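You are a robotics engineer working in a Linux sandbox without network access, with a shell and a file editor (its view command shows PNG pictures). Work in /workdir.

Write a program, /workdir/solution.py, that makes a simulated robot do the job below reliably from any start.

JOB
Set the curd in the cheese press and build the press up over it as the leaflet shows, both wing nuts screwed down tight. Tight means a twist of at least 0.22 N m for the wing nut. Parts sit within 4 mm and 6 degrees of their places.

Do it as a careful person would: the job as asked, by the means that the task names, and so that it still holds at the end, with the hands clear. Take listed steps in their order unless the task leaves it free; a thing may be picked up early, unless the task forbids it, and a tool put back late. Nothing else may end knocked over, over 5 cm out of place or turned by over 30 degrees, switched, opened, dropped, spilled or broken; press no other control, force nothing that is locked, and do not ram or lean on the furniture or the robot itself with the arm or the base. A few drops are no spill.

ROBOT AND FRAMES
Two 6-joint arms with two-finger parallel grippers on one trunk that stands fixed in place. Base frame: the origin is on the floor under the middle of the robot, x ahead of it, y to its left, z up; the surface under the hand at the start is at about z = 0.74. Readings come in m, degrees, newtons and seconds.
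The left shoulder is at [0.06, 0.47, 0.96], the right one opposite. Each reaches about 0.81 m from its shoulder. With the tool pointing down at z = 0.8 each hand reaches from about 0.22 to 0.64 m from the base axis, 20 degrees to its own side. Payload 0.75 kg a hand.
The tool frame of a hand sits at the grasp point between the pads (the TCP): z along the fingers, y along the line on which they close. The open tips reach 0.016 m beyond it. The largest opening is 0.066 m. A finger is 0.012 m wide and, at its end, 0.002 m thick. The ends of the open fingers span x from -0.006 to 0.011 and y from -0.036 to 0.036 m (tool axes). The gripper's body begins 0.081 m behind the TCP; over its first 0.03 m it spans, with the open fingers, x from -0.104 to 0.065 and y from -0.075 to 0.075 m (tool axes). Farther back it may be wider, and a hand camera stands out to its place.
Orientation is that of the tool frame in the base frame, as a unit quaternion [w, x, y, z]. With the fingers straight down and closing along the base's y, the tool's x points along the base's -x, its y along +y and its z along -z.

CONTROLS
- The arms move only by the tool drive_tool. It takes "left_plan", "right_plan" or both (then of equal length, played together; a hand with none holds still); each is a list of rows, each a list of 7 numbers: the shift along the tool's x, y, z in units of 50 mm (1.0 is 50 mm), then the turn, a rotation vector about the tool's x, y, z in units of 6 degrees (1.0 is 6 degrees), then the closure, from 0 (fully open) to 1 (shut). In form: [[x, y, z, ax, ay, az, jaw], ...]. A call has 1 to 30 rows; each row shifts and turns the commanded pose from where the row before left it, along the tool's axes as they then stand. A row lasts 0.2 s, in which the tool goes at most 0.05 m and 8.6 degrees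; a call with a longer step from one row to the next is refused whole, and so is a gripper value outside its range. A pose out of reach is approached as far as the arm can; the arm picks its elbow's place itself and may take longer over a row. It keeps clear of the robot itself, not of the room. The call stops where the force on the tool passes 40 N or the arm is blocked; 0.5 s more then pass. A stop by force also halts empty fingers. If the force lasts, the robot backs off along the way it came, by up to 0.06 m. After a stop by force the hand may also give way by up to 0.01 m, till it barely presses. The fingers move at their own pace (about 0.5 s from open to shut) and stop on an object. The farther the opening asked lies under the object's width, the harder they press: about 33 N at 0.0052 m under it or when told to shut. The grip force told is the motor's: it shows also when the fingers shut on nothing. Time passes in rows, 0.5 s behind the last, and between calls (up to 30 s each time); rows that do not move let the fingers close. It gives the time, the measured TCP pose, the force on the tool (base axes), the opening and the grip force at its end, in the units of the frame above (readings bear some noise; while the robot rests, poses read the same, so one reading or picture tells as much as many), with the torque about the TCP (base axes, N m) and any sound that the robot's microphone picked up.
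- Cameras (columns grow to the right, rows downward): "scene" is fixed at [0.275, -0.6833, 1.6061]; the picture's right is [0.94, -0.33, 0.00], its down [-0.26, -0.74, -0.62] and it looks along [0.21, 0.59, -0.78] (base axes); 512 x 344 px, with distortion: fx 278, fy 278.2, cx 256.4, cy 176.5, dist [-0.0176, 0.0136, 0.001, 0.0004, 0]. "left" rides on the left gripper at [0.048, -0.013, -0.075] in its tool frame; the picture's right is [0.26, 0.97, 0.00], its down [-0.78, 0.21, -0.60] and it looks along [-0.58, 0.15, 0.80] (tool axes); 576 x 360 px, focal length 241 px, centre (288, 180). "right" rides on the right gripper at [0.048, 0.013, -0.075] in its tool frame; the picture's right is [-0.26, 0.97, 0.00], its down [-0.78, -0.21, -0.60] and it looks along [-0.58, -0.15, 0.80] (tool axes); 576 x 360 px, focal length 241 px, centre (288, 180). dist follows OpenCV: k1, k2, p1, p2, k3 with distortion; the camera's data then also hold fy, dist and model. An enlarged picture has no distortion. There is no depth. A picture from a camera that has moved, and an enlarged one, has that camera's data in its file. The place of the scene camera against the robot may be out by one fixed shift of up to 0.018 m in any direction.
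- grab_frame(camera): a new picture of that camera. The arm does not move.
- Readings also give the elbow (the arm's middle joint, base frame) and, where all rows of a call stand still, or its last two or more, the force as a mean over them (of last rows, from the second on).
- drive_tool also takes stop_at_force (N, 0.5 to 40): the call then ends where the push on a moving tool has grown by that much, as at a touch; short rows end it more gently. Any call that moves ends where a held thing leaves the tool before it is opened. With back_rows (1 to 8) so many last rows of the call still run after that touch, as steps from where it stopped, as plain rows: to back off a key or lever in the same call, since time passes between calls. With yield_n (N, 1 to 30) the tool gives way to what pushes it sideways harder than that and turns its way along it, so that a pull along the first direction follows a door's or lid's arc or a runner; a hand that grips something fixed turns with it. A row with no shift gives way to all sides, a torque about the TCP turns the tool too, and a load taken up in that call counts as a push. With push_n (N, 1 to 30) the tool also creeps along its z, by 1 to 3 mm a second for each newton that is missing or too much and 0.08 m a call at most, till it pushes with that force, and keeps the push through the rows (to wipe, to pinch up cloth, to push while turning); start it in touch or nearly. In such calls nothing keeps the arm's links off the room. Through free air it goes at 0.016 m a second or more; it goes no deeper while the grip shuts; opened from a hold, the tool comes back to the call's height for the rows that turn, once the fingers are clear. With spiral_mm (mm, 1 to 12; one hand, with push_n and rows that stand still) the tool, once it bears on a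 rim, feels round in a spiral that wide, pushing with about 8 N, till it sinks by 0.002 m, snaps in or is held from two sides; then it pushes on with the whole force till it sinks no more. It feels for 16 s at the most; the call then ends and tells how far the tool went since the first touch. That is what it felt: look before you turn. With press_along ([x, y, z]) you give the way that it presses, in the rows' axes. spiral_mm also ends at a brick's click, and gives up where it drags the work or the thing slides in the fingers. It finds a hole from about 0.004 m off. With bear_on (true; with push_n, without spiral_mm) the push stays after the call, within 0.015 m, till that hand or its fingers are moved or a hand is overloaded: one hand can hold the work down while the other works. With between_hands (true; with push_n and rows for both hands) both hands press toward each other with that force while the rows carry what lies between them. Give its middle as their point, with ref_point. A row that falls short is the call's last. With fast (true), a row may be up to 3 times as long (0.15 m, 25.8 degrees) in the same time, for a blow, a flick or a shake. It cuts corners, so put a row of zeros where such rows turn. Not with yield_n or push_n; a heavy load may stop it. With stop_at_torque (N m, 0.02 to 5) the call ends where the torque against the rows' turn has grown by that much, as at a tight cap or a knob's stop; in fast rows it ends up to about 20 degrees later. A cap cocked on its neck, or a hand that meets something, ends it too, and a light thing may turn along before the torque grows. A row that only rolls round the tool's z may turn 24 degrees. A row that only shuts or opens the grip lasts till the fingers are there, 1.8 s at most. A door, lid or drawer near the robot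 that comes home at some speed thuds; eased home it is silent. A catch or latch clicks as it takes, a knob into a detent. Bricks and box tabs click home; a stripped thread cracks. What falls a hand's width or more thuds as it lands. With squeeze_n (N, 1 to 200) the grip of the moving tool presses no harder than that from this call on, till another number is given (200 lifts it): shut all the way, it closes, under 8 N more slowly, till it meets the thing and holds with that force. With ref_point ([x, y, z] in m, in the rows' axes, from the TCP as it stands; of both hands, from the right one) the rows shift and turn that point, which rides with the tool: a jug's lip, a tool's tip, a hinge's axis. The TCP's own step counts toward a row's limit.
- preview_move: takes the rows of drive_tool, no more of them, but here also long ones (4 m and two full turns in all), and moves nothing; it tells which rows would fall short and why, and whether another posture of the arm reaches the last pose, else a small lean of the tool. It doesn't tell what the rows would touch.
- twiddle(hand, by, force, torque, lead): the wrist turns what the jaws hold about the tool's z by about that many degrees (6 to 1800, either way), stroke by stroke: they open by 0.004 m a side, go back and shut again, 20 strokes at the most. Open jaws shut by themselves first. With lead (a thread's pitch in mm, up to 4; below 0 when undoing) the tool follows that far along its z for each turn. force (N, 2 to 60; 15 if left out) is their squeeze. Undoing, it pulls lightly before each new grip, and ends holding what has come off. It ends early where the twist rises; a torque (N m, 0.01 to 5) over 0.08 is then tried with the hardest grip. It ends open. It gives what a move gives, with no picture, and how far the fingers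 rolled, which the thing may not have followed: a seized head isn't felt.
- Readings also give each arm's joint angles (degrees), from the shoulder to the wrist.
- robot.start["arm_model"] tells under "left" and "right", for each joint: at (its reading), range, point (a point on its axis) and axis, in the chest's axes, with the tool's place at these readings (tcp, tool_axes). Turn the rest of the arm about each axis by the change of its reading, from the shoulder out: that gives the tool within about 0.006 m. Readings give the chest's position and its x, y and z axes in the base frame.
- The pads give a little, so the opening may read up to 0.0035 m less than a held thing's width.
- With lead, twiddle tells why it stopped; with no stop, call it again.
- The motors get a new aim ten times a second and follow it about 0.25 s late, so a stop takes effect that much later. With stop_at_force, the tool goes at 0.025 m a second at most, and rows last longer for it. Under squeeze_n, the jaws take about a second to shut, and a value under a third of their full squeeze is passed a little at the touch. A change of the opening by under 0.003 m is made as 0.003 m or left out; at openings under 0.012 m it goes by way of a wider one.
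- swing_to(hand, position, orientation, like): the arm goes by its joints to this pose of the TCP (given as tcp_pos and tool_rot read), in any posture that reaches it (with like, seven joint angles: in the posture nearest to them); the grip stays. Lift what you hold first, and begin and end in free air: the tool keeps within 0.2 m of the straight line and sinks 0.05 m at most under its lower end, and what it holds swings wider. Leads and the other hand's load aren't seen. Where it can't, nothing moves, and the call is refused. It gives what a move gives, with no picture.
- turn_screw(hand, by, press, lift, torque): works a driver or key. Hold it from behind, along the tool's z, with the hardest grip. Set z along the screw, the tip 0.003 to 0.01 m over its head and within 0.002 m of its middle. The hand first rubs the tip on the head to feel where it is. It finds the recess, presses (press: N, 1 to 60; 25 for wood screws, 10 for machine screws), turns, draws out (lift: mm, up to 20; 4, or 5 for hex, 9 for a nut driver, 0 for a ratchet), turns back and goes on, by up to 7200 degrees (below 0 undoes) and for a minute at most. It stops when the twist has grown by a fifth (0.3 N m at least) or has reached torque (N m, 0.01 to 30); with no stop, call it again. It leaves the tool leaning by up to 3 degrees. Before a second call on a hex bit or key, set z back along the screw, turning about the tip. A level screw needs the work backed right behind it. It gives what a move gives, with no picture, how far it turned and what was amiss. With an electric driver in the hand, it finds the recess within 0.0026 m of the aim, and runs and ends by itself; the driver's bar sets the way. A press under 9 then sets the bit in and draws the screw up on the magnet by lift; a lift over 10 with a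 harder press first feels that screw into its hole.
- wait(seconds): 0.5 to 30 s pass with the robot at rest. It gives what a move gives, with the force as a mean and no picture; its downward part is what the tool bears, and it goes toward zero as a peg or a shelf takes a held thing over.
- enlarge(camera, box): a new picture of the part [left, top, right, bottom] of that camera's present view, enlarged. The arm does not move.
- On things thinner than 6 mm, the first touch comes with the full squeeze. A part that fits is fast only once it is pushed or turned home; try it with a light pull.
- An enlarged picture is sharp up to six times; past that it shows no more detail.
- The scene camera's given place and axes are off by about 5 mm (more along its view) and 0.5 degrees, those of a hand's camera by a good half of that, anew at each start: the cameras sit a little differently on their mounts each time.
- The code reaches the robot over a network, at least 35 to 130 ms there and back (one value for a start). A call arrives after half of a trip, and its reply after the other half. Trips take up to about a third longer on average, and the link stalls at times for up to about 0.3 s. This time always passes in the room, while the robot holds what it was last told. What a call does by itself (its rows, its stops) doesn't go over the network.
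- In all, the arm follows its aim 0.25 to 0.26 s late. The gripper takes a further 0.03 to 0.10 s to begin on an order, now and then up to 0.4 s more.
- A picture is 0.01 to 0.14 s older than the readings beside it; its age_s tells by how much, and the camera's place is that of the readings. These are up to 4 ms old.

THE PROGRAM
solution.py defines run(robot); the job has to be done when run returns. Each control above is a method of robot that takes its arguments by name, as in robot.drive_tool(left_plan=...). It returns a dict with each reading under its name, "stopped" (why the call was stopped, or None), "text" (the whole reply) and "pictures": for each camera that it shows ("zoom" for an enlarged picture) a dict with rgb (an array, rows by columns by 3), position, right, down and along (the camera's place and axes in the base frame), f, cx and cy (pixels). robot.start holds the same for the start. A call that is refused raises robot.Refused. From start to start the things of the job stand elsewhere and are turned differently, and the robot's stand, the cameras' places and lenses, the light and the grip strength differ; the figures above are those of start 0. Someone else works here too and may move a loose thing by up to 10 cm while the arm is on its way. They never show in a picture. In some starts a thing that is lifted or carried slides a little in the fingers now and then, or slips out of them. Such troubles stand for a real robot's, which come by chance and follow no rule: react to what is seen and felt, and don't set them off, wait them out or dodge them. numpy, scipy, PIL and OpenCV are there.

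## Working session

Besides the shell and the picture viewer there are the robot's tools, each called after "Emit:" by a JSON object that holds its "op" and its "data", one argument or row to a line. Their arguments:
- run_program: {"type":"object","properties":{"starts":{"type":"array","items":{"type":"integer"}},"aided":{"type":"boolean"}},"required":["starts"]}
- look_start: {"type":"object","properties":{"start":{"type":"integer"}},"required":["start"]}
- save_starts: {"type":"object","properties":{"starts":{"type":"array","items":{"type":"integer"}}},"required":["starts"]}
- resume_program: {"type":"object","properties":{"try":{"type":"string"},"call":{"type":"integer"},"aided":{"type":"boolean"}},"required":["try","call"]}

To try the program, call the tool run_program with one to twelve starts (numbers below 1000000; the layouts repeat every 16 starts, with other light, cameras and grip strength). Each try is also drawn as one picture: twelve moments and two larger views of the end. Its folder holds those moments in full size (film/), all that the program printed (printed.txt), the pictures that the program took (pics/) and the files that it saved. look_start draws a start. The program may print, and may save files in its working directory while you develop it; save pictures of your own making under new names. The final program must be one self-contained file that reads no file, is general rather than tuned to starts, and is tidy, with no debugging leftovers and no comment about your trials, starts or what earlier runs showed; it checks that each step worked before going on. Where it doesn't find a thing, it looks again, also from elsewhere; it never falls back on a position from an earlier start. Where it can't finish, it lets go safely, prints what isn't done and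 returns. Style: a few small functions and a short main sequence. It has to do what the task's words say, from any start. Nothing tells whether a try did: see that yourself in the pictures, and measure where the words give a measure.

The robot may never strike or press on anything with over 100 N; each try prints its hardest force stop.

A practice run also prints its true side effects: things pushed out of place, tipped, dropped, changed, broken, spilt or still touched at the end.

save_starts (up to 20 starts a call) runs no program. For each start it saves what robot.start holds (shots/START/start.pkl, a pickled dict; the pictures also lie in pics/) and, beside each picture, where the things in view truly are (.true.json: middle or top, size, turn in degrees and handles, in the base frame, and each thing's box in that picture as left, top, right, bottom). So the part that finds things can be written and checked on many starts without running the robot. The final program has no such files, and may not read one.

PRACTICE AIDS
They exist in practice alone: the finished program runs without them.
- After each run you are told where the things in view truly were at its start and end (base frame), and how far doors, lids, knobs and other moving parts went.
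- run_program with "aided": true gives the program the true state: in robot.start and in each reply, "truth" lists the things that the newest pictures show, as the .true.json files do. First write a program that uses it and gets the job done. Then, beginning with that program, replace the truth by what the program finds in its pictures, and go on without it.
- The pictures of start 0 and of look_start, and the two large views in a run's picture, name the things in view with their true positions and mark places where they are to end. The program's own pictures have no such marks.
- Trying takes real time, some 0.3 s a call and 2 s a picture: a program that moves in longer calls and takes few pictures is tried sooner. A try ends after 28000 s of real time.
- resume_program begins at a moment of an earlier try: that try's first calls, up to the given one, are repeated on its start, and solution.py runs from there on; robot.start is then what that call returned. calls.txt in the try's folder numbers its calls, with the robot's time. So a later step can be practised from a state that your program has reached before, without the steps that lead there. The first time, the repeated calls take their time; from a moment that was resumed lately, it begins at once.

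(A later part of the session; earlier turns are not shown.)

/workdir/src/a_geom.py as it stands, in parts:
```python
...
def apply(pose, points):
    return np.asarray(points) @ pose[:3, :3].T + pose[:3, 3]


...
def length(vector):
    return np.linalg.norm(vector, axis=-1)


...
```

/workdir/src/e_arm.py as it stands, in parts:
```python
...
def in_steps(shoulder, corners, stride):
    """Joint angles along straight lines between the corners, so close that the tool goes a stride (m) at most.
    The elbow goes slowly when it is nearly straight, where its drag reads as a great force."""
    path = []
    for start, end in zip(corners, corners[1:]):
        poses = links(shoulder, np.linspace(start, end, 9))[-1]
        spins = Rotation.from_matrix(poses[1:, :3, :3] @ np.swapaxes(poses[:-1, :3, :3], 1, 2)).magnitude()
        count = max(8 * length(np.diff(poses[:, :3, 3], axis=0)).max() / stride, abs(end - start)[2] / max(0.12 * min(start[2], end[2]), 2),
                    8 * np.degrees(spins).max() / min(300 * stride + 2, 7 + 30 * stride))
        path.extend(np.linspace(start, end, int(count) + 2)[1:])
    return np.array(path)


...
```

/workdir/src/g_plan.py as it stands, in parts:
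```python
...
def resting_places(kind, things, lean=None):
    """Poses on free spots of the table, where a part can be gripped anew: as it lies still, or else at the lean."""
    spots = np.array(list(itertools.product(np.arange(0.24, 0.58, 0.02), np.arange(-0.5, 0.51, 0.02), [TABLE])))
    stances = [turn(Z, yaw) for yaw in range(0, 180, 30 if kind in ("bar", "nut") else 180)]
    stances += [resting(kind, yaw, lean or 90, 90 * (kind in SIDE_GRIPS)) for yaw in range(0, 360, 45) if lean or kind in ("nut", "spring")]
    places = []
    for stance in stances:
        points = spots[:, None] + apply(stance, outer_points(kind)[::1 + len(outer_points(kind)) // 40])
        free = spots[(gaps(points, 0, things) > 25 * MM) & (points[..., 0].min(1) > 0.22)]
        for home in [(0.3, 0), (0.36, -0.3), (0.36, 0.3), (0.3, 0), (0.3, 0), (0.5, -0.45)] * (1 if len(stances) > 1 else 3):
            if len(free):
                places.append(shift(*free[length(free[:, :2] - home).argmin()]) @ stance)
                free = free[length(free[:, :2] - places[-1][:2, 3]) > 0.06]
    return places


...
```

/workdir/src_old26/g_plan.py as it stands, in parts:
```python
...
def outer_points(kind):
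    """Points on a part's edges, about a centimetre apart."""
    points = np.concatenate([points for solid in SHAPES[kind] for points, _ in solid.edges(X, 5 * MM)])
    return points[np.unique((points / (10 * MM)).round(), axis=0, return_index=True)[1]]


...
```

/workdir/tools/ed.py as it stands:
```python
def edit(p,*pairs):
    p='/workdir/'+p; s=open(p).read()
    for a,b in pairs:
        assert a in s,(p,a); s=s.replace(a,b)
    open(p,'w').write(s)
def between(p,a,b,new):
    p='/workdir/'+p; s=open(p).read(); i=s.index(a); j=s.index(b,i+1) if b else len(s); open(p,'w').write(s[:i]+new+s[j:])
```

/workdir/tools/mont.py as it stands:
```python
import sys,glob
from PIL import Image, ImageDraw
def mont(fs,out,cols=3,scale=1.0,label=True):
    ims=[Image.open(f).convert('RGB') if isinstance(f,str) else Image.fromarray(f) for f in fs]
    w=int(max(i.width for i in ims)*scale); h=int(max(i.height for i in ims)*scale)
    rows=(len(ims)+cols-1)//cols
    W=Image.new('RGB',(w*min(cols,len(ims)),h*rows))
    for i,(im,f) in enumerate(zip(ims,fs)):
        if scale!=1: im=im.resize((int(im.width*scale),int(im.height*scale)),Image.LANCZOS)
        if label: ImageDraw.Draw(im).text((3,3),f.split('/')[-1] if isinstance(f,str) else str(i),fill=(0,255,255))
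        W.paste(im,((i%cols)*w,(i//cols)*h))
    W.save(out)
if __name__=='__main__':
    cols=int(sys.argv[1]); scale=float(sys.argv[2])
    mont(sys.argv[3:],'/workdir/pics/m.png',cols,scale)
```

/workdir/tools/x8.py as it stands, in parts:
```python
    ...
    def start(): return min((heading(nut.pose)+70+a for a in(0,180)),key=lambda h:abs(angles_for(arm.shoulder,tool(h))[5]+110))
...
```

```bash
cd /workdir; cut -c1-200 runs/048_start72/log.txt | sed 's/stopped in row \([0-9]*\).*(th/row \1/' | head -80
```

```text
PLAN hoop [663.  74.   1.] tilt 0 yaw 0 left lean 40 [ -2. -47.  73.] final call 205
  o1 hoop match 0.79 step [-0.72  1.04  0.7  -0.05  0.27 -0.05] call 208
  o2 hoop match 0.71 step [-0.57  1.08 -0.24  0.07  0.13 -0.01] call 211
TEST e 29 [-10, 15] 0.4 True q [54.5 44.8] F [ 19.3 -11.8  -5.2] sag [2.01 0.01]
TEST e 29 [-10, 15] 0.7 True q [54.9 44.6] F [ 18.5 -12.7  -4.8] sag [1.61 0.51]
TEST e 29 [-10, 15] 1.0 True q [55.1 44.5] F [ 16.3 -11.6  -5.2] sag [1.72 0.22]
  STOPPED call 228 row 4 of 8 [0.6231, 0.0479, 0.8975] [34.9, 52.9, 0.0, 46.2, 10.6, 39.7, -16.5]
TEST e 29 [-10, 15] 1.4 False q [64.3 34.9] F [-14.8   9.1  -4.8] sag [1.63 0.04]
TEST e 29 [-10, 7] 0.4 True q [54.6 37.3] F [ 19.5 -13.5  -2.8] sag [ 0.93 -0.7 ]
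TEST e 29 [-10, 7] 0.7 True q [54.9 36.9] F [ 17.7 -12.7  -4.8] sag [ 0.66 -0.18]
TEST e 29 [-10, 7] 1.0 True q [55.1 35.9] F [ 15.4 -10.6  -4.2] sag [ 0.9  -0.91]
  STOPPED call 240 row 5 of 8 [0.6295, 0.044, 0.9238] [34.9, 52.6, 0.0, 42.9, 10.3, 41.1, -16.5]
TEST e 29 [-10, 7] 1.4 False q [63.9 31.7] F [-17.2  11.3  -5. ] sag [ 0.99 -1.64]
TEST e 20 [-10, 15] 0.4 True q [58.9 37.3] F [ 20.6 -14.   -4.8] sag [ 1.25 -0.83]
TEST e 20 [-10, 15] 0.7 True q [59.8 36.4] F [ 22.4 -14.4  -5.3] sag [ 1.18 -0.74]
  STOPPED call 249 row 3 of 11 [0.6482, 0.0311, 0.9085] [34.9, 59.3, 0.0, 34.4, 10.5, 39.6, -16.6]
TEST e 20 [-10, 15] 1.0 False q [70.7 22.9] F [-17.   10.7  -4.6] sag [ 1.67 -1.23]
  STOPPED call 251 row 3 of 3 [0.6527, 0.0272, 0.9349] [34.9, 59.0, 0.0, 31.0, 10.6, 40.6, -16.9]
  STOPPED call 252 row 4 of 26 [0.6493, 0.0286, 0.9267] [34.9, 59.0, 0.0, 32.0, 10.8, 41.2, -17.1]
TEST e 20 [-10, 7] 0.4 False q [70.3 20.9] F [ 5.3 -3.1 -1.3] sag [1.84 0.15]
  STOPPED call 255 row 4 of 14 [0.6498, 0.0296, 0.9271] [34.9, 58.5, 0.0, 32.9, 10.5, 40.5, -16.7]
TEST e 20 [-10, 7] 0.7 False q [69.9 21.6] F [ 5.8 -4.3 -0.7] sag [1.68 0.6 ]
  STOPPED call 256 row 3 of 9 [0.6408, 0.0358, 0.8997] [34.9, 58.2, 0.0, 37.0, 10.6, 40.6, -16.7]
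  STOPPED call 257 row 3 of 7 [0.6328, 0.0413, 0.8793] [34.9, 57.9, 0.0, 40.1, 10.5, 40.7, -16.7]
  STOPPED call 258 row 4 of 30 [0.632, 0.0409, 0.8824] [34.9, 57.6, 0.0, 40.2, 10.9, 40.9, -16.7]
TEST e 42 [-10, 15] 0.4 False q [68.9 29.1] F [ 3.  -2.6 -1.2] sag [1.68 0.6 ]
  STOPPED call 259 row 3 of 7 [0.6212, 0.0482, 0.8571] [34.9, 57.3, 0.0, 44.2, 11.0, 40.7, -16.7]
  STOPPED call 260 row 3 of 9 [0.6183, 0.0508, 0.8514] [34.9, 57.0, 0.0, 45.5, 10.9, 40.5, -16.8]
TEST e 42 [-10, 15] 0.7 True q [46.  57.1] F [ 14.4 -10.9  -5.3] sag [1.05 0.57]
TEST e 42 [-10, 15] 1.0 True q [47.1 57.3] F [ 15.1 -10.6  -6. ] sag [0.6  0.49]
TEST e 42 [-10, 15] 1.4 True q [47.4 57. ] F [ 14.4 -10.9  -5.3] sag [0.55 0.54]
TEST e 42 [-10, 15] 2.0 True q [47.2 57.2] F [ 15.6 -10.5  -5.7] sag [0.59 0.43]
TEST e 42 [-10, 7] 0.4 True q [46.8 50.4] F [ 17.  -11.5  -4.1] sag [0.31 1.06]
TEST e 42 [-10, 7] 0.7 True q [47.7 48.6] F [ 18.1 -13.2  -3.9] sag [0.69 0.51]
TEST e 42 [-10, 7] 1.0 True q [47.4 49. ] F [ 17.5 -11.8  -3.4] sag [0.7 0.4]
TEST e 42 [-10, 7] 1.4 True q [47.7 48.3] F [ 16.9 -12.1  -3.5] sag [0.7  0.43]
TEST e 42 [-10, 7] 2.0 True q [47.3 49.1] F [ 16.4 -11.2  -3.1] sag [0.67 0.41]
  TRUTH [0.435, 0.047] -91.0 dish[0, 1, 26]/0 t 102
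END [287] t 102
```

```bash
cd /workdir; python3 - <<'E'
import sys; sys.path.insert(0,'tools')
from ed import edit
edit('src/e_arm.py',
('''    The elbow goes slowly when it is nearly straight, where its drag reads as a great force."""''',
 '''    The straighter the arm, the slower its elbow and shoulder go, as their drag then reads as a great force."""'''),
('''        count = max(8 * length(np.diff(poses[:, :3, 3], axis=0)).max() / stride, abs(end - start)[2] / max(0.12 * min(start[2], end[2]), 2),
                    8 * np.degrees(spins).max() / min(300 * stride + 2, 7 + 30 * stride))''',
'''        count = max(8 * length(np.diff(poses[:, :3, 3], axis=0)).max() / stride,
                    8 * np.degrees(spins).max() / min(300 * stride + 2, 7 + 30 * stride),
                    abs(end - start)[2] / max(0.12 * min(start[2], end[2]), 2),
                    (start - end)[1] / max((max(start[2], end[2]) / 32) ** 2, 0.4))'''))
E
grep -n "close \|SURVEY\|PLAN\|picked spring\|picked nut" runs/046_start79/log.txt | cut -c1-210 | head -60
```

```text
13:  close board [ 516. -296.   11.] -> ['board 1.74 [ 516. -296.    0.] tilt 0 yaw -81'] call 123
17:  close dish [373. 238.  14.] -> ['dish 1.80 [373. 238.   0.] tilt 1 yaw 0'] call 128
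21:  close hoop [688. 123.  38.] -> ['hoop 1.82 [688. 122.   0.] tilt 0 yaw -0'] call 133
25:  close follower [640. 298.  16.] -> ['follower 1.78 [639. 298.   0.] tilt 0 yaw -0'] call 137
29:  close bar [ 397. -315.   10.] -> ['bar 1.52 [ 398. -315.    0.] tilt 0 yaw 97'] call 142
33:  close block [538. 498.  23.] -> ['block 1.58 [539. 498.  -1.] tilt 0 yaw 0'] call 147
37:  o0 picked spring ['0.21(548,-363,11)', '0.17(548,-364,17)', '0.15(539,-313,9)', '0.14(576,-360,6)', '0.10(552,-336,10)']
38:  o0 picked nut ['0.21(563,-298,23)', '0.14(528,-313,9)', '0.14(550,-351,16)', '0.13(482,-310,8)', '0.12(543,-294,15)']
39:  close washer [ 543. -311.   21.] -> ['washer 1.99 [ 544. -312.   16.] tilt 0 yaw -120'] call 152
40:  o0 picked spring ['0.43(599,-45,-0)', '0.41(535,-314,8)', '0.38(304,-10,0)', '0.35(532,-312,16)', '0.34(542,-364,8)']
43:  o0 picked spring ['0.58(600,-45,-1)', '0.23(584,-40,1)', '0.18(576,-39,5)', '0.15(594,-60,2)', '0.12(551,-41,33)']
44:  o0 picked nut ['0.21(600,-44,1)', '0.19(595,-59,16)', '0.17(616,-49,-1)', '0.14(585,-50,10)', '0.14(606,-25,1)']
45:  close spring [599. -45.  20.] -> ['spring 1.99 [600. -45.  -3.] tilt 0 yaw 0'] call 157
48:  o0 picked spring ['0.57(305,-9,-2)', '0.12(306,8,-0)', '0.11(289,-15,-0)', '0.07(327,-34,-0)', '0.04(348,-13,1)']
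49:  o0 picked nut ['0.21(308,-2,10)', '0.19(297,-15,10)', '0.18(308,2,14)', '0.18(305,3,2)', '0.18(292,-16,15)']
50:  close nut [310. -10.  10.] -> ['spring 1.97 [305.  -9.  -3.] tilt 0 yaw -0'] call 162
51:  o0 picked nut ['0.63(485,-321,17)', '0.60(555,-412,8)', '0.60(485,-321,17)', '0.40(426,-439,8)', '0.35(438,-428,8)']
54:  o0 picked spring ['0.14(547,-373,20)', '0.12(546,-361,15)', '0.09(546,-365,17)', '0.08(545,-370,19)', '0.03(548,-355,0)']
55:  o0 picked nut ['0.66(485,-321,16)', '0.32(422,-244,22)', '0.18(545,-328,16)', '0.13(545,-324,14)', '0.13(426,-253,27)']
56:  close nut [ 475. -319.   17.] -> ['nut 1.88 [ 485. -321.   17.] tilt 88 yaw 130'] call 166
59:  o0 picked spring ['0.25(544,-367,8)', '0.16(541,-408,7)', '0.15(549,-371,16)', '0.12(507,-415,5)', '0.12(657,-379,5)']
60:  o0 picked nut ['0.68(556,-413,9)', '0.66(556,-412,10)', '0.26(538,-338,16)', '0.25(540,-380,31)', '0.20(538,-405,1)']
61:  close nut [ 547. -417.    8.] -> ['nut 1.90 [ 556. -413.    8.] tilt 92 yaw 112'] call 170
62:SURVEY errors leaflet ?, board ?, dish 2, hoop 2, follower 2, bar 1, bar 1, block 4, washer 1, washer 1, spring 298, spring 2, nut 1, nut 123 call 170 t 493
63:PLAN dish [373. 238.   0.] tilt 1 yaw 0 left lean 0 [  4. -68.  24.] final call 170
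90:PLAN hoop [688. 122.   0.] tilt 0 yaw -0 left lean 40 [ -2. -47.  73.] final call 223
101:  close hoop [300.   0.  38.] -> ['hoop 0.52 [309. -22.  17.] tilt 4 yaw 0'] call 259
105:  close base [474.  -4. 118.] -> ['base 1.84 [474.  -4.  -0.] tilt 0 yaw 86'] call 264
110:  close hoop [300.  -0.  37.] -> ['hoop 0.58 [305. -23.  25.] tilt 2 yaw 0'] call 276
113:  close hoop [301.  -0.  56.] -> ['hoop 0.88 [308. -10.   1.] tilt 9 yaw 0'] call 282
118:SURVEY errors leaflet 3, board 2, follower 2, bar 2, bar 1, block 3, washer 2, washer 3, spring 297, spring 1, nut 2, nut 123 call 368 t 795
121:  close base [474.  -4. 118.] -> ['base 2.01 [474.  -4.   0.] tilt 0 yaw 86'] call 374
126:  close hoop [298.   4.  57.] -> ['hoop 0.66 [309. -34.  15.] tilt 3 yaw 0'] call 418
129:SURVEY errors leaflet 2, board 2, follower 2, bar 1, bar 1, block 3, washer 1, washer 2, spring 298, spring 2, nut 2, nut 122 call 455 t 904
132:  close base [474.  -4. 118.] -> ['base 1.90 [474.  -4.   1.] tilt 0 yaw 86'] call 461
137:  close hoop [299.  -7.  53.] -> ['hoop 1.14 [306. -23.  16.] tilt 18 yaw 2'] call 503
138:SURVEY errors leaflet 2, board 2, follower 2, bar 1, bar 1, block 4, washer 1, washer 2, spring 298, spring 2, nut 2, nut 123, hoop 407 call 503 t 967
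139:PLAN hoop [306. -23.  16.] tilt 18 yaw 2 right lean 10 [ 2. 47. 73.] final call 503
145:  close base [474.  -4. 118.] -> ['base 1.88 [474.  -5.   0.] tilt 0 yaw 86'] call 515
150:  close hoop [303. -16.  53.] -> ['hoop 0.77 [310. -25.  17.] tilt 18 yaw 1'] call 525
154:  close hoop [300.  -7.  37.] -> ['hoop 0.60 [297. -13.  -1.] tilt 9 yaw -0'] call 539
158:SURVEY errors leaflet 2, board 2, follower 2, bar 2, bar 1, block 3, washer 1, washer 2, spring 297, spring 2, nut 2, nut 122 call 614 t 1121
161:  close base [474.  -5. 118.] -> ['base 2.05 [474.  -4.  -0.] tilt 0 yaw 86'] call 620
166:  close hoop [296.   8.  53.] -> ['hoop 1.12 [304.  -8.   2.] tilt 7 yaw 0'] call 661
168:SURVEY errors leaflet 2, board 2, follower 2, bar 2, bar 1, block 3, washer 2, washer 2, spring 298, spring 1, nut 2, nut 122, hoop 407 call 699 t 1226
169:PLAN hoop [304.  -8.   2.] tilt 7 yaw 0 right lean 20 [ 1. 47. 73.] final call 699
174:  close base [474.  -4. 118.] -> ['base 2.11 [474.  -4.  -0.] tilt 0 yaw 86'] call 709
179:  close hoop [298.  -8.  37.] -> ['hoop 0.63 [301. -12.  -0.] tilt 8 yaw 0'] call 719
182:  close hoop [304. -17.  53.] -> ['hoop 0.63 [306. -16.  15.] tilt 3 yaw 0'] call 723
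188:  close hoop [297.   7.  56.] -> ['hoop 0.96 [301. -20.  -4.] tilt 10 yaw -0'] call 812
190:SURVEY errors leaflet 2, board 2, follower 2, bar 1, bar 1, block 3, washer 2, washer 2, spring 298, spring 1, nut 2, nut 123 call 812 t 1397
```

```bash
cd /workdir; python3 - <<'E'
import sys; sys.path.insert(0,'tools')
from ed import edit
edit('src/g_plan.py',
('''    places = []
    for stance in stances:
        points = spots[:, None] + apply(stance, outer_points(kind)[::1 + len(outer_points(kind)) // 40])''',
'''    places, outline = [], np.r_[outer_points(kind)[::1 + len(outer_points(kind)) // 40], [0 * Z]]
    for stance in stances:
        points = spots[:, None] + apply(stance, outline)'''))
E
awk '/^PLAN nut/{f=1} f' runs/046_start64/log.txt | grep -v "picked\|close base\|examined base\|base match" | cut -c1-200 | head -100
```

```text
PLAN nut [578. -28.   8.] tilt 88 yaw -32 right lean 74 [13. 10. 10.] via [ 0.35 -0.3   0.75] call 684
  o202 nut match 0.59 step [-0.    0.48  0.12  0.04  0.03 -0.57] call 688
  o203 nut match 0.61 step [ 0.39 -0.12  0.31  0.06 -0.   -1.08] call 690
  o204 nut match 0.13 step [-1.59  3.37 -6.14 12.19  5.47  0.65] call 696
  o206 nut match 0.20 step [ 0.28  1.52 -0.55  1.41  1.47  0.45] call 705
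  close nut [ 360. -300.    8.] -> ['nut 1.50 [ 353. -306.    8.] tilt 89 yaw 114'] call 705
  examined nut True [ 353. -306.    8.] tilt 89 yaw 114 moved [ 3. -6. -1.] call 705
PLAN nut [ 242. -102.    8.] tilt 90 yaw -151 right lean 50 [-9.  0. 28.] final call 705
  o207 nut match 0.49 step [ 0.03  0.44 -0.02  0.01 -0.    0.55] call 708
  o208 nut match 0.53 step [-0.04  0.03  0.13  0.02 -0.01  1.14] call 711
TROUBLE the nut was missed by the fingers call 717 in ['persist', 'fit_part', 'take', 'lost']
  o212 nut match 0.21 step [-0.7   6.78  1.82  2.62  5.38 -9.54] call 733
  close nut [ 244. -115.    8.] -> ['nut 1.73 [ 236. -100.    8.] tilt 90 yaw -2'] call 733
SURVEY errors leaflet 4, board 3, nut 221, nut 14 call 733 t 1252
PLAN nut [ 236. -100.    8.] tilt 90 yaw -2 right lean 90 [19. -1.  6.] via [ 0.31 -0.35  0.75] call 733
  o213 nut match 0.61 step [-0.41  0.14  0.08 -0.04 -0.03  1.92] call 736
  o214 nut match 0.69 step [ 0.66  0.02  0.07  0.07 -0.05 -1.78] call 739
  o215 nut match 0.63 step [-0.02  0.05  0.83 -0.79 -0.75 -0.31] call 746
  o217 nut match 0.48 step [ 2.95 -2.2   0.21  5.16  5.35  2.02] call 756
  close nut [ 320. -340.    8.] -> ['nut 1.61 [ 316. -349.    8.] tilt 90 yaw 138'] call 756
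  examined nut True [ 316. -349.    8.] tilt 90 yaw 138 moved [ 3. -2. -0.] call 756
PLAN nut [ 353. -306.    8.] tilt 89 yaw 114 right lean 80 [-14.   0.  22.] final call 756
  o218 nut match 0.61 step [-0.56  0.73 -0.03 -0.01 -0.06 -0.12] call 759
  o219 nut match 0.58 step [ 0.58 -0.5   0.24  0.01  0.01 -0.57] call 761
TROUBLE the nut was missed by the fingers call 766 in ['persist', 'fit_part', 'take', 'lost']
  o223 board match 0.65 step [ 0.6  -0.47  0.21 -0.01 -0.3  -0.06] call 776
  close board [ 470. -337.   11.] -> ['board 1.87 [ 471. -338.    0.] tilt 0 yaw -74'] call 776
  examined board True [ 471. -338.    0.] tilt 0 yaw -74 moved [ 1. -0.  0.] call 776
  o225 nut match 0.24 step [ 2.4   2.09 -0.9  -2.29 -0.44 -1.78] call 786
  close nut [ 347. -294.    8.] -> ['nut 1.74 [ 345. -297.   13.] tilt 122 yaw -122'] call 786
SURVEY errors leaflet 5, board 3, nut 241, nut 204 call 786 t 1360
PLAN nut [ 345. -297.   13.] tilt 122 yaw -122 right lean 90 [17.  6.  6.] via [ 0.35 -0.3   0.75] call 786
  o226 nut match 0.65 step [-0.35 -0.3  -0.17 -0.02  0.   -0.68] call 789
  o227 nut match 0.67 step [ 0.11 -0.28 -0.14 -0.03  0.02  0.1 ] call 791
  o228 nut match 0.67 step [ 0.17  0.14  0.29  1.37  0.01 -0.27] call 798
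  o230 nut match 0.44 step [-1.76  3.    0.04 -4.67 -2.81  3.95] call 808
  close nut [ 360. -300.    8.] -> ['nut 1.62 [ 348. -296.    8.] tilt 91 yaw -94'] call 808
  examined nut True [ 348. -296.    8.] tilt 91 yaw -94 moved [-2.  4.  0.] call 808
PLAN nut [ 348. -296.    8.] tilt 91 yaw -94 right lean 70 [-12.   0.  24.] final call 808
  o231 nut match 0.50 step [-0.14 -0.14  0.04 -0.01 -0.01 -1.18] call 811
  o232 nut match 0.56 step [-0.06 -0.33 -0.08  0.01 -0.04  1.06] call 813
  STOPPED call 818 stopped in row 27 (right hand): the held thing left the tool; the commanded pose of 28 [0.417, 0.0652, 1.0294] [70.7, 37.6, 0.0, 65.8, -76.7, 55.6, 93.9]
  SOUND call 818 ['heard: thud']
TROUBLE the nut slipped out of the fingers call 818 in ['travel', 'drive', 'send', 'lost']
  o236 nut match 0.10 step [ 3.02 -4.33 -1.27 -2.48  1.69 -0.59] call 831
  close nut [432.  60. 233.] -> ['nut 0.29 [435.  56. 222.] tilt 0 yaw 84'] call 831
  o238 nut match 0.61 step [-0.77  1.25  1.22 -0.35 -0.19 -0.69] call 841
  close nut [480.  28.  35.] -> ['nut 1.69 [479.  29.  25.] tilt 0 yaw 25'] call 841
SURVEY errors leaflet 4, board 2, nut 240, nut 123 call 841 t 1492
PLAN nut [ 316. -349.    8.] tilt 90 yaw 138 right lean 70 [-12.   0.  24.] final call 841
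  o239 nut match 0.51 step [-0.47  0.23  0.12  0.07 -0.07 -1.34] call 845
  o240 nut match 0.58 step [ 0.32  0.12  0.03  0.04 -0.04 -0.56] call 849
TROUBLE the nut was missed by the fingers call 854 in ['persist', 'fit_part', 'take', 'lost']
  o244 board match 0.66 step [-0.24  0.46  0.63 -0.09 -0.18  0.07] call 864
  close board [ 471. -338.   11.] -> ['board 1.90 [ 470. -337.    0.] tilt 0 yaw -74'] call 864
  examined board True [ 470. -337.    0.] tilt 0 yaw -74 moved [-0.  0.  0.] call 864
  o246 nut match 0.61 step [ 0.    0.14 -0.88  4.11 18.63 -2.63] call 874
  close nut [ 310. -338.    8.] -> ['nut 1.70 [ 309. -348.    8.] tilt 90 yaw 170'] call 874
SURVEY errors leaflet 4, board 3, nut 123, nut 233 call 874 t 1570
PLAN nut [ 309. -348.    8.] tilt 90 yaw 170 right lean 70 [-10.   0.  23.] final call 874
  o247 nut match 0.52 step [-0.14 -0.42  0.1   0.03 -0.    0.56] call 877
  o248 nut match 0.62 step [ 0.06  0.09  0.14 -0.    0.01  0.12] call 880
  o249 nut match 0.70 step [-1.06 -0.32 -0.64 -0.2   1.78 -0.1 ] call 887
  o251 rod's end match 0.28 step [-4.01 -0.43 -0.34  0.   -0.    0.  ] call 891
  o252 nut match 0.69 step [-0.15 -0.02 -0.01  0.15  0.   -0.02] call 893
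  mouth [-4.01 -0.44 -0.34] q [ 71.  49.  55. -77.  59.  96.]
  o253 nut match 0.64 step [ 0.11  0.01  0.04  0.04 -0.43  0.01] call 897
  sink 231.6 [ 2.02  0.31  0.12 -1.29  0.2 ] F [ 0.4 -2.8  5. ] m 0.64 o253 call 897
  o254 nut match 0.64 step [ 0.09  0.04  0.03  0.02 -0.39  0.04] call 899
  sink 229.2 [ 2.39 -0.34  0.09 -1.11  0.25] F [3.8 5.9 3.3] m 0.64 o254 call 899
  o255 nut match 0.63 step [ 0.23  0.09  0.03  0.1  -0.77  0.05] call 901
  sink 223.8 [ 2.78 -0.28  0.64 -1.48  0.21] F [0.7 1.9 6.1] m 0.63 o255 call 901
  o259 nut match 0.52 step [-0.14 -0.6  -0.06  0.47  0.19  2.03] call 910
  sighted nut foot 223.1 [ 95.1   0.1 222.9] tilt 0.5 o259
  TRUTH [0.425, -0.034] -95.0 washer[-94, -1, 213]/0 washer[95, 1, 213]/0 nut[-95, 0, 223]/0 t 1629
TROUBLE the nut lies where no hand can take it to its place call 911 in ['persist', 'fit_part', 'plan_step', 'lost']
  o263 nut match 0.57 step [ -0.8    1.28   1.4   -0.22  -1.71 -14.01] call 929
  close nut [480.  29.  35.] -> ['nut 1.59 [478.  30.  25.] tilt 0 yaw 26'] call 929
SURVEY errors leaflet ?, board ?, nut 2 call 929 t 1686
TROUBLE the nut lies where no hand can take it to its place call 929 in ['persist', 'fit_part', 'plan_step', 'lost']
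  o267 nut match 0.14 step [-6.18  0.95  1.2   2.44  2.7   1.38] call 949
  close nut [477.  37.  35.] -> ['nut 1.47 [479.  29.  25.] tilt 0 yaw 26'] call 949
SURVEY errors leaflet ?, board ?, nut 1 call 949 t 1758
TROUBLE the nut lies where no hand can take it to its place call 949 in ['persist', 'fit_part', 'plan_step', 'lost']
  o271 nut match 0.67 step [ 0.05  0.48  1.13 -0.32 -0.09 -1.36] call 969
  close nut [479.  29.  35.] -> ['nut 1.87 [479.  29.  25.] tilt 0 yaw 26'] call 969
SURVEY errors leaflet ?, board ?, nut 1 call 969 t 1829
TROUBLE the nut lies where no hand can take it to its place call 969 in ['persist', 'fit_part', 'plan_step', 'lost']
  o275 nut match 0.55 step [ 0.    0.2   1.2   1.7  -0.91 -2.2 ] call 986
  close nut [479.  29.  36.] -> ['nut 1.52 [479.  29.  25.] tilt 0 yaw 26'] call 986
SURVEY errors leaflet ?, board ?, nut 1 call 986 t 1896
TROUBLE the nut lies where no hand can take it to its place call 986 in ['persist', 'fit_part', 'plan_step', 'lost']
  o279 nut match 0.16 step [ 0.25  0.33 -0.34 -0.49 -0.96 -0.96] call 1005
  close nut [513.  84.  34.] -> ['nut 1.43 [479.  29.  25.] tilt 0 yaw 26'] call 1005
SURVEY errors leaflet ?, board ?, nut 1 call 1005 t 1967
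TROUBLE the nut lies where no hand can take it to its place call 1005 in ['persist', 'fit_part', 'plan_step', 'lost']
  o283 nut match 0.59 step [ 0.42 -2.39 -0.44 -0.62 -1.74  2.26] call 1022
  close nut [479.  31.  37.] -> ['nut 1.63 [479.  29.  25.] tilt 0 yaw 26'] call 1022
SURVEY errors leaflet ?, board ?, nut 0 call 1022 t 2032
TROUBLE the nut lies where no hand can take it to its place call 1022 in ['persist', 'fit_part', 'plan_step', 'lost']
```

```bash
cd /workdir; python3 tools/mont.py 3 0.75 runs/046_start64/o0{237,238,208,219,232,240}_nut.jpg; awk '/^PLAN washer/{f=1} f' runs/046_start68/log.txt | grep -v "picked\|close base\|examined base\|base match" | cut -c1-200 | head -110
```

```text
PLAN washer [ 580. -247.   16.] tilt 0 yaw -0 right lean 40 [-5.  0. 13.] final call 713
  o207 washer match 0.47 step [ 0.02 -5.06 -0.53  0.06  0.01 -0.  ] call 717
  o208 washer match 0.53 step [-0.48  0.08 -0.25 -0.04  0.08  0.01] call 721
  o209 washer match 0.51 step [ 0.27  0.58  1.14 -1.62  1.   -0.04] call 729
  o212 washer match 0.59 step [-0.    0.09 -0.06 -0.63  0.3  -0.  ] call 735
  mouth [ 0.7  -4.13  1.39] q [63. 51. 40. -5. 48.  7.]
  o213 washer match 0.61 step [ 0.09  0.22 -0.91 -8.55  5.26  0.02] call 739
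  sink 238.3 [ 1.8   2.35 -7.57  4.64 -0.27] F [2.6 4.2 8.8] m 0.61 o213 call 739
  o214 washer match 0.65 step [-0.05  0.04 -0.01 -0.73  0.29  0.  ] call 744
  sink 236.0 [ 0.12  1.46  0.23 -0.24  0.31] F [0.4 1.9 5.7] m 0.65 o214 call 744
  o215 washer match 0.63 step [-0.05  0.05 -0.02 -0.6   0.17  0.  ] call 748
  sink 236.0 [ 0.25 -0.16  0.25 -0.48  0.02] F [1.9 2.3 6.3] m 0.63 o215 call 748
  o216 washer match 0.62 step [-0.05  0.03 -0.06 -1.01  0.4   0.01] call 751
  sink 235.5 [-0.21 -0.05 -0.09 -0.27 -0.  ] F [2.3 2.8 6.8] m 0.62 o216 call 751
  o217 washer match 0.64 step [-0.04  0.04 -0.01 -0.22 -0.    0.  ] call 754
  sink 235.7 [-0.18 -0.81  0.63 -0.47  0.54] F [-0.7  2.5  5.1] m 0.64 o217 call 754
  o218 washer match 0.67 step [-0.03  0.03 -0.01 -0.23  0.1   0.01] call 757
  sink 235.7 [-0.53 -1.45  0.56 -0.14  0.59] F [-0.7  1.8  4.6] m 0.67 o218 call 757
  o219 washer match 0.65 step [-0.02  0.02 -0.01 -0.06  0.04  0.  ] call 762
  sink 235.7 [-1.03 -0.81  0.65 -0.36  0.9 ] F [1.  0.6 5.8] m 0.65 o219 call 762
  o220 washer match 0.62 step [-0.02  0.03 -0.   -0.19  0.1   0.01] call 766
  sink 235.6 [-0.99 -1.89  0.51 -0.04  0.85] F [0.5 1.5 4.6] m 0.62 o220 call 766
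  o221 washer match 0.63 step [-0.01  0.01 -0.01 -0.15  0.07  0.  ] call 770
  sink 235.4 [-0.37  0.72  0.71 -0.25  0.84] F [-1.4 -3.2  3.8] m 0.63 o221 call 770
  o222 washer match 0.63 step [-0.02  0.02 -0.03 -0.29  0.21  0.01] call 773
  sink 235.5 [-0.1   1.35  0.33  0.15  0.23] F [1.6 0.5 5.4] m 0.63 o222 call 773
  o223 washer match 0.67 step [-0.02  0.02 -0.02 -0.16  0.15  0.01] call 776
  sink 235.6 [-1.66 -0.56  0.68 -0.1   0.19] F [2.7 3.2 4.1] m 0.67 o223 call 776
  o224 washer match 0.66 step [-0.02  0.01 -0.04 -0.52  0.37  0.01] call 779
  sink 235.2 [ 3.57 -1.47  0.12  0.14 -0.48] F [-3.5 -5.9  2.4] m 0.66 o224 call 779
  o225 washer match 0.72 step [-0.01 -0.02 -0.99 -3.83  2.65  0.04] call 783
  sink 235.0 [ 1.69 -1.65 -3.01  2.03 -1.8 ] F [1.1 0.8 5.9] m 0.72 o225 call 783
TROUBLE the right arm cannot go straight there call 784 in ['fit_part', 'put_on', 'seat', 'glide']
  o226 washer match 0.59 step [ 0.18 -0.02  0.22  0.12  0.37 -0.06] call 787
  o228 washer match 0.37 step [ 7.07 -3.14 -4.18  1.18 -2.72 -0.87] call 799
  close washer [ 360. -300.    8.] -> ['washer 1.87 [ 367. -304.   -0.] tilt 0 yaw 0'] call 799
  examined washer True [ 367. -304.   -0.] tilt 0 yaw 0 moved [ 8. -4. -7.] call 799
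SURVEY errors leaflet ?, board ?, washer 219, washer 3, nut 3, nut 1 call 804 t 1263
PLAN washer [ 583. -302.   16.] tilt 0 yaw 0 right lean 40 [-5.  0. 13.] final call 804
  o231 washer match 0.53 step [-0.27 -4.59 -0.49  0.05  0.04 -0.  ] call 808
  o232 washer match 0.44 step [-0.17 -1.1  -0.26  0.03 -0.03 -0.  ] call 813
TROUBLE the washer was missed by the fingers call 819 in ['persist', 'fit_part', 'take', 'lost']
  o236 board match 0.67 step [ 1.73  0.19 -3.86  0.37  0.47  0.28] call 831
  close board [ 555. -228.   11.] -> ['board 1.93 [ 556. -228.    0.] tilt 0 yaw -87'] call 831
  examined board True [ 556. -228.    0.] tilt 0 yaw -87 moved [2. 0. 0.] call 831
  o238 washer match 0.39 step [ 3.71  2.39 -4.1  -2.2  -0.26  0.01] call 841
  close washer [ 583. -284.   17.] -> ['washer 0.94 [ 586. -280.   16.] tilt 38 yaw 133'] call 841
  o240 washer match 0.14 step [-0.63  0.11 -0.07 -0.2   0.29  0.  ] call 845
  close washer [ 462. -404.    2.] -> ['spring 0.49 [ 466. -399.   -0.] tilt 0 yaw 0'] call 845
  o242 nut match 0.09 step [ 3.28  0.02  0.57 -0.79  2.25 -5.03] call 849
  close nut [ 580. -305.   26.] -> ['washer 1.04 [ 585. -285.   13.] tilt 22 yaw 83'] call 849
  o244 nut match 0.11 step [-4.55 -0.7  -0.75  3.5  -2.17 -2.6 ] call 853
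  close nut [ 575. -250.   26.] -> ['washer 1.13 [ 588. -284.   16.] tilt 0 yaw 0'] call 853
  o246 nut match 0.13 step [  2.56 -10.54   0.66   2.14  -1.02  -3.95] call 857
  close nut [ 555. -595.   10.] -> ['spring 0.81 [ 522. -628.   -1.] tilt 0 yaw 0'] call 857
  o248 nut match 0.05 step [ 1.73 -7.63 -0.32  3.46 -1.6  -4.96] call 861
  close nut [ 615. -590.   10.] -> ['spring 0.90 [ 609. -608.   -3.] tilt 0 yaw 0'] call 861
  o250 nut match 0.12 step [ 6.98  0.12 -0.59  0.15  0.32 -2.47] call 865
  close nut [ 595. -330.   18.] -> ['washer 0.89 [ 584. -285.   16.] tilt 0 yaw -0'] call 865
  o252 nut match 0.11 step [-4.02  0.08 -0.59 -3.92  0.56 -3.21] call 875
  close nut [ 455. -595.   10.] -> ['spring 0.66 [ 413. -608.   -3.] tilt 0 yaw -0'] call 875
  o254 nut match 0.09 step [ 6.3   5.92 -0.59  0.01  1.18  6.19] call 879
  close nut [ 500. -595.   10.] -> ['spring 0.53 [ 486. -624.   -3.] tilt 0 yaw 0'] call 879
  o256 nut match 0.09 step [-3.99 -4.23 -0.15  1.71 -0.09 -5.04] call 883
  close nut [ 765. -585.   10.] -> ['spring 0.51 [ 741. -606.   -3.] tilt 0 yaw 0'] call 883
  o258 washer match 0.18 step [ 0.56 -0.37 -1.39 -1.37 -0.81 -0.  ] call 887
  close washer [ 433. -391.    2.] -> ['washer 0.39 [ 434. -391.   -1.] tilt 0 yaw 0'] call 887
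  o260 nut match 0.12 step [-2.54  4.46  0.15 -3.1   1.15  4.12] call 929
  close nut [ 590. -270.   18.] -> ['washer 1.10 [ 585. -285.   13.] tilt 22 yaw 83'] call 929
  o262 nut match 0.13 step [ 7.74  7.01  0.84 -4.52  2.05 -0.33] call 933
  close nut [ 740. -610.   10.] -> ['spring 0.41 [ 750. -600.   -3.] tilt 0 yaw 0'] call 933
  o264 nut match 0.10 step [-1.17 -7.9  -0.02 -0.21 -2.42 -3.34] call 937
  close nut [ 385. -605.   10.] -> ['spring 0.59 [ 411. -617.   -3.] tilt 0 yaw 0'] call 937
SURVEY errors leaflet ?, board ?, washer 218, nut 3, nut 1, washer 17 call 937 t 1556
PLAN washer [ 588. -284.   16.] tilt 0 yaw 0 right lean 40 [-5.  0. 13.] final call 937
  o265 washer match 0.17 step [-3.49 -7.95 -0.71  0.01  0.    0.  ] call 940
TROUBLE the washer is not where it was call 940 in ['fit_part', 'take', 'come_near', 'lost']
  o269 board match 0.64 step [ 0.27  0.25 -3.81 -0.03  0.    0.05] call 953
  close board [ 556. -228.   11.] -> ['board 1.84 [ 557. -228.    0.] tilt 0 yaw -87'] call 953
  examined board True [ 557. -228.    0.] tilt 0 yaw -87 moved [0. 0. 0.] call 953
  o271 washer match 0.42 step [-0.77 -0.48 -2.12 -9.96 -0.42  0.08] call 963
  close washer [ 584. -284.   17.] -> ['washer 0.99 [ 585. -285.   13.] tilt 23 yaw 96'] call 963
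  o273 nut match 0.09 step [ 1.31  4.23  0.07 -0.91  0.96  6.18] call 967
  close nut [ 580. -305.   26.] -> ['washer 1.04 [ 584. -284.   16.] tilt 0 yaw 0'] call 967
  o275 nut match 0.09 step [-5.5  -1.05 -0.08  0.98 -1.85 -1.06] call 971
  close nut [ 575. -250.   26.] -> ['washer 1.14 [ 587. -283.   16.] tilt 0 yaw 0'] call 971
  o277 nut match 0.19 step [7.31 1.13 0.34 0.05 8.54 3.49] call 975
  close nut [ 600. -265.   18.] -> ['washer 1.02 [ 585. -284.   16.] tilt 0 yaw 0'] call 975
  o279 nut match 0.13 step [ 3.12 -3.12  1.86 -1.42  2.56 -1.27] call 979
  close nut [ 595. -325.   18.] -> ['washer 1.20 [ 584. -286.   13.] tilt 24 yaw 83'] call 979
  o281 nut match 0.09 step [ 2.06  1.26 -0.68 -0.07  0.33 -0.71] call 983
  close nut [ 575. -205.   18.] -> ['spring 0.37 [ 614. -256.   14.] tilt 74 yaw -159'] call 983
  o283 nut match 0.00 step [-1.45 -3.95  0.63  0.11 -0.76  0.25] call 993
  close nut [ 640. -585.   10.] -> ['spring 0.84 [ 618. -607.   -3.] tilt 0 yaw 0'] call 993
  o285 washer match 0.25 step [ 2.47 -2.6   0.86  0.94 -0.43 -0.01] call 1035
  close washer [ 438. -388.    2.] -> ['washer 0.55 [ 440. -391.    1.] tilt 0 yaw -0'] call 1035
  o287 nut match 0.09 step [ 7.97  0.01 -0.23  0.01  2.3  -2.51] call 1039
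  close nut [460. -90.  10.] -> ['nut 0.62 [444. -92.  33.] tilt 94 yaw -148'] call 1039
  o289 nut match 0.13 step [ 0.8  -1.7  -0.78  2.2  -0.19 -0.07] call 1043
  close nut [ 525. -595.   10.] -> ['spring 0.45 [ 581. -587.    6.] tilt 59 yaw -101'] call 1043
  o291 nut match 0.08 step [-9.72 -1.02 -0.92  0.51 -2.38 -2.27] call 1047
  close nut [ 760. -585.   10.] -> ['nut 0.70 [ 746. -601.    8.] tilt 89 yaw -40'] call 1047
  o293 washer match 0.21 step [-0.2  -0.13  0.08 -0.26 -0.07  0.  ] call 1051
  close washer [487. -31.   2.] -> ['washer 0.47 [486. -31.   6.] tilt 0 yaw 0'] call 1051
SURVEY errors leaflet ?, board ?, washer 219, nut 4, nut 2, washer 16 call 1051 t 1807
PLAN washer [ 584. -286.   13.] tilt 24 yaw 83 right lean 50 [-7.  0. 12.] final call 1051
  o294 washer match 0.62 step [ 2.84 -2.97 -0.15  0.11 -0.05  1.5 ] call 1054
  o295 washer match 0.55 step [-0.28 -0.62 -0.08  0.06 -0.01  0.23] call 1061
TROUBLE the washer was missed by the fingers call 1066 in ['persist', 'fit_part', 'take', 'lost']
  o299 board match 0.64 step [ 2.26  0.58 -4.12  0.44  0.59  1.49] call 1078
```

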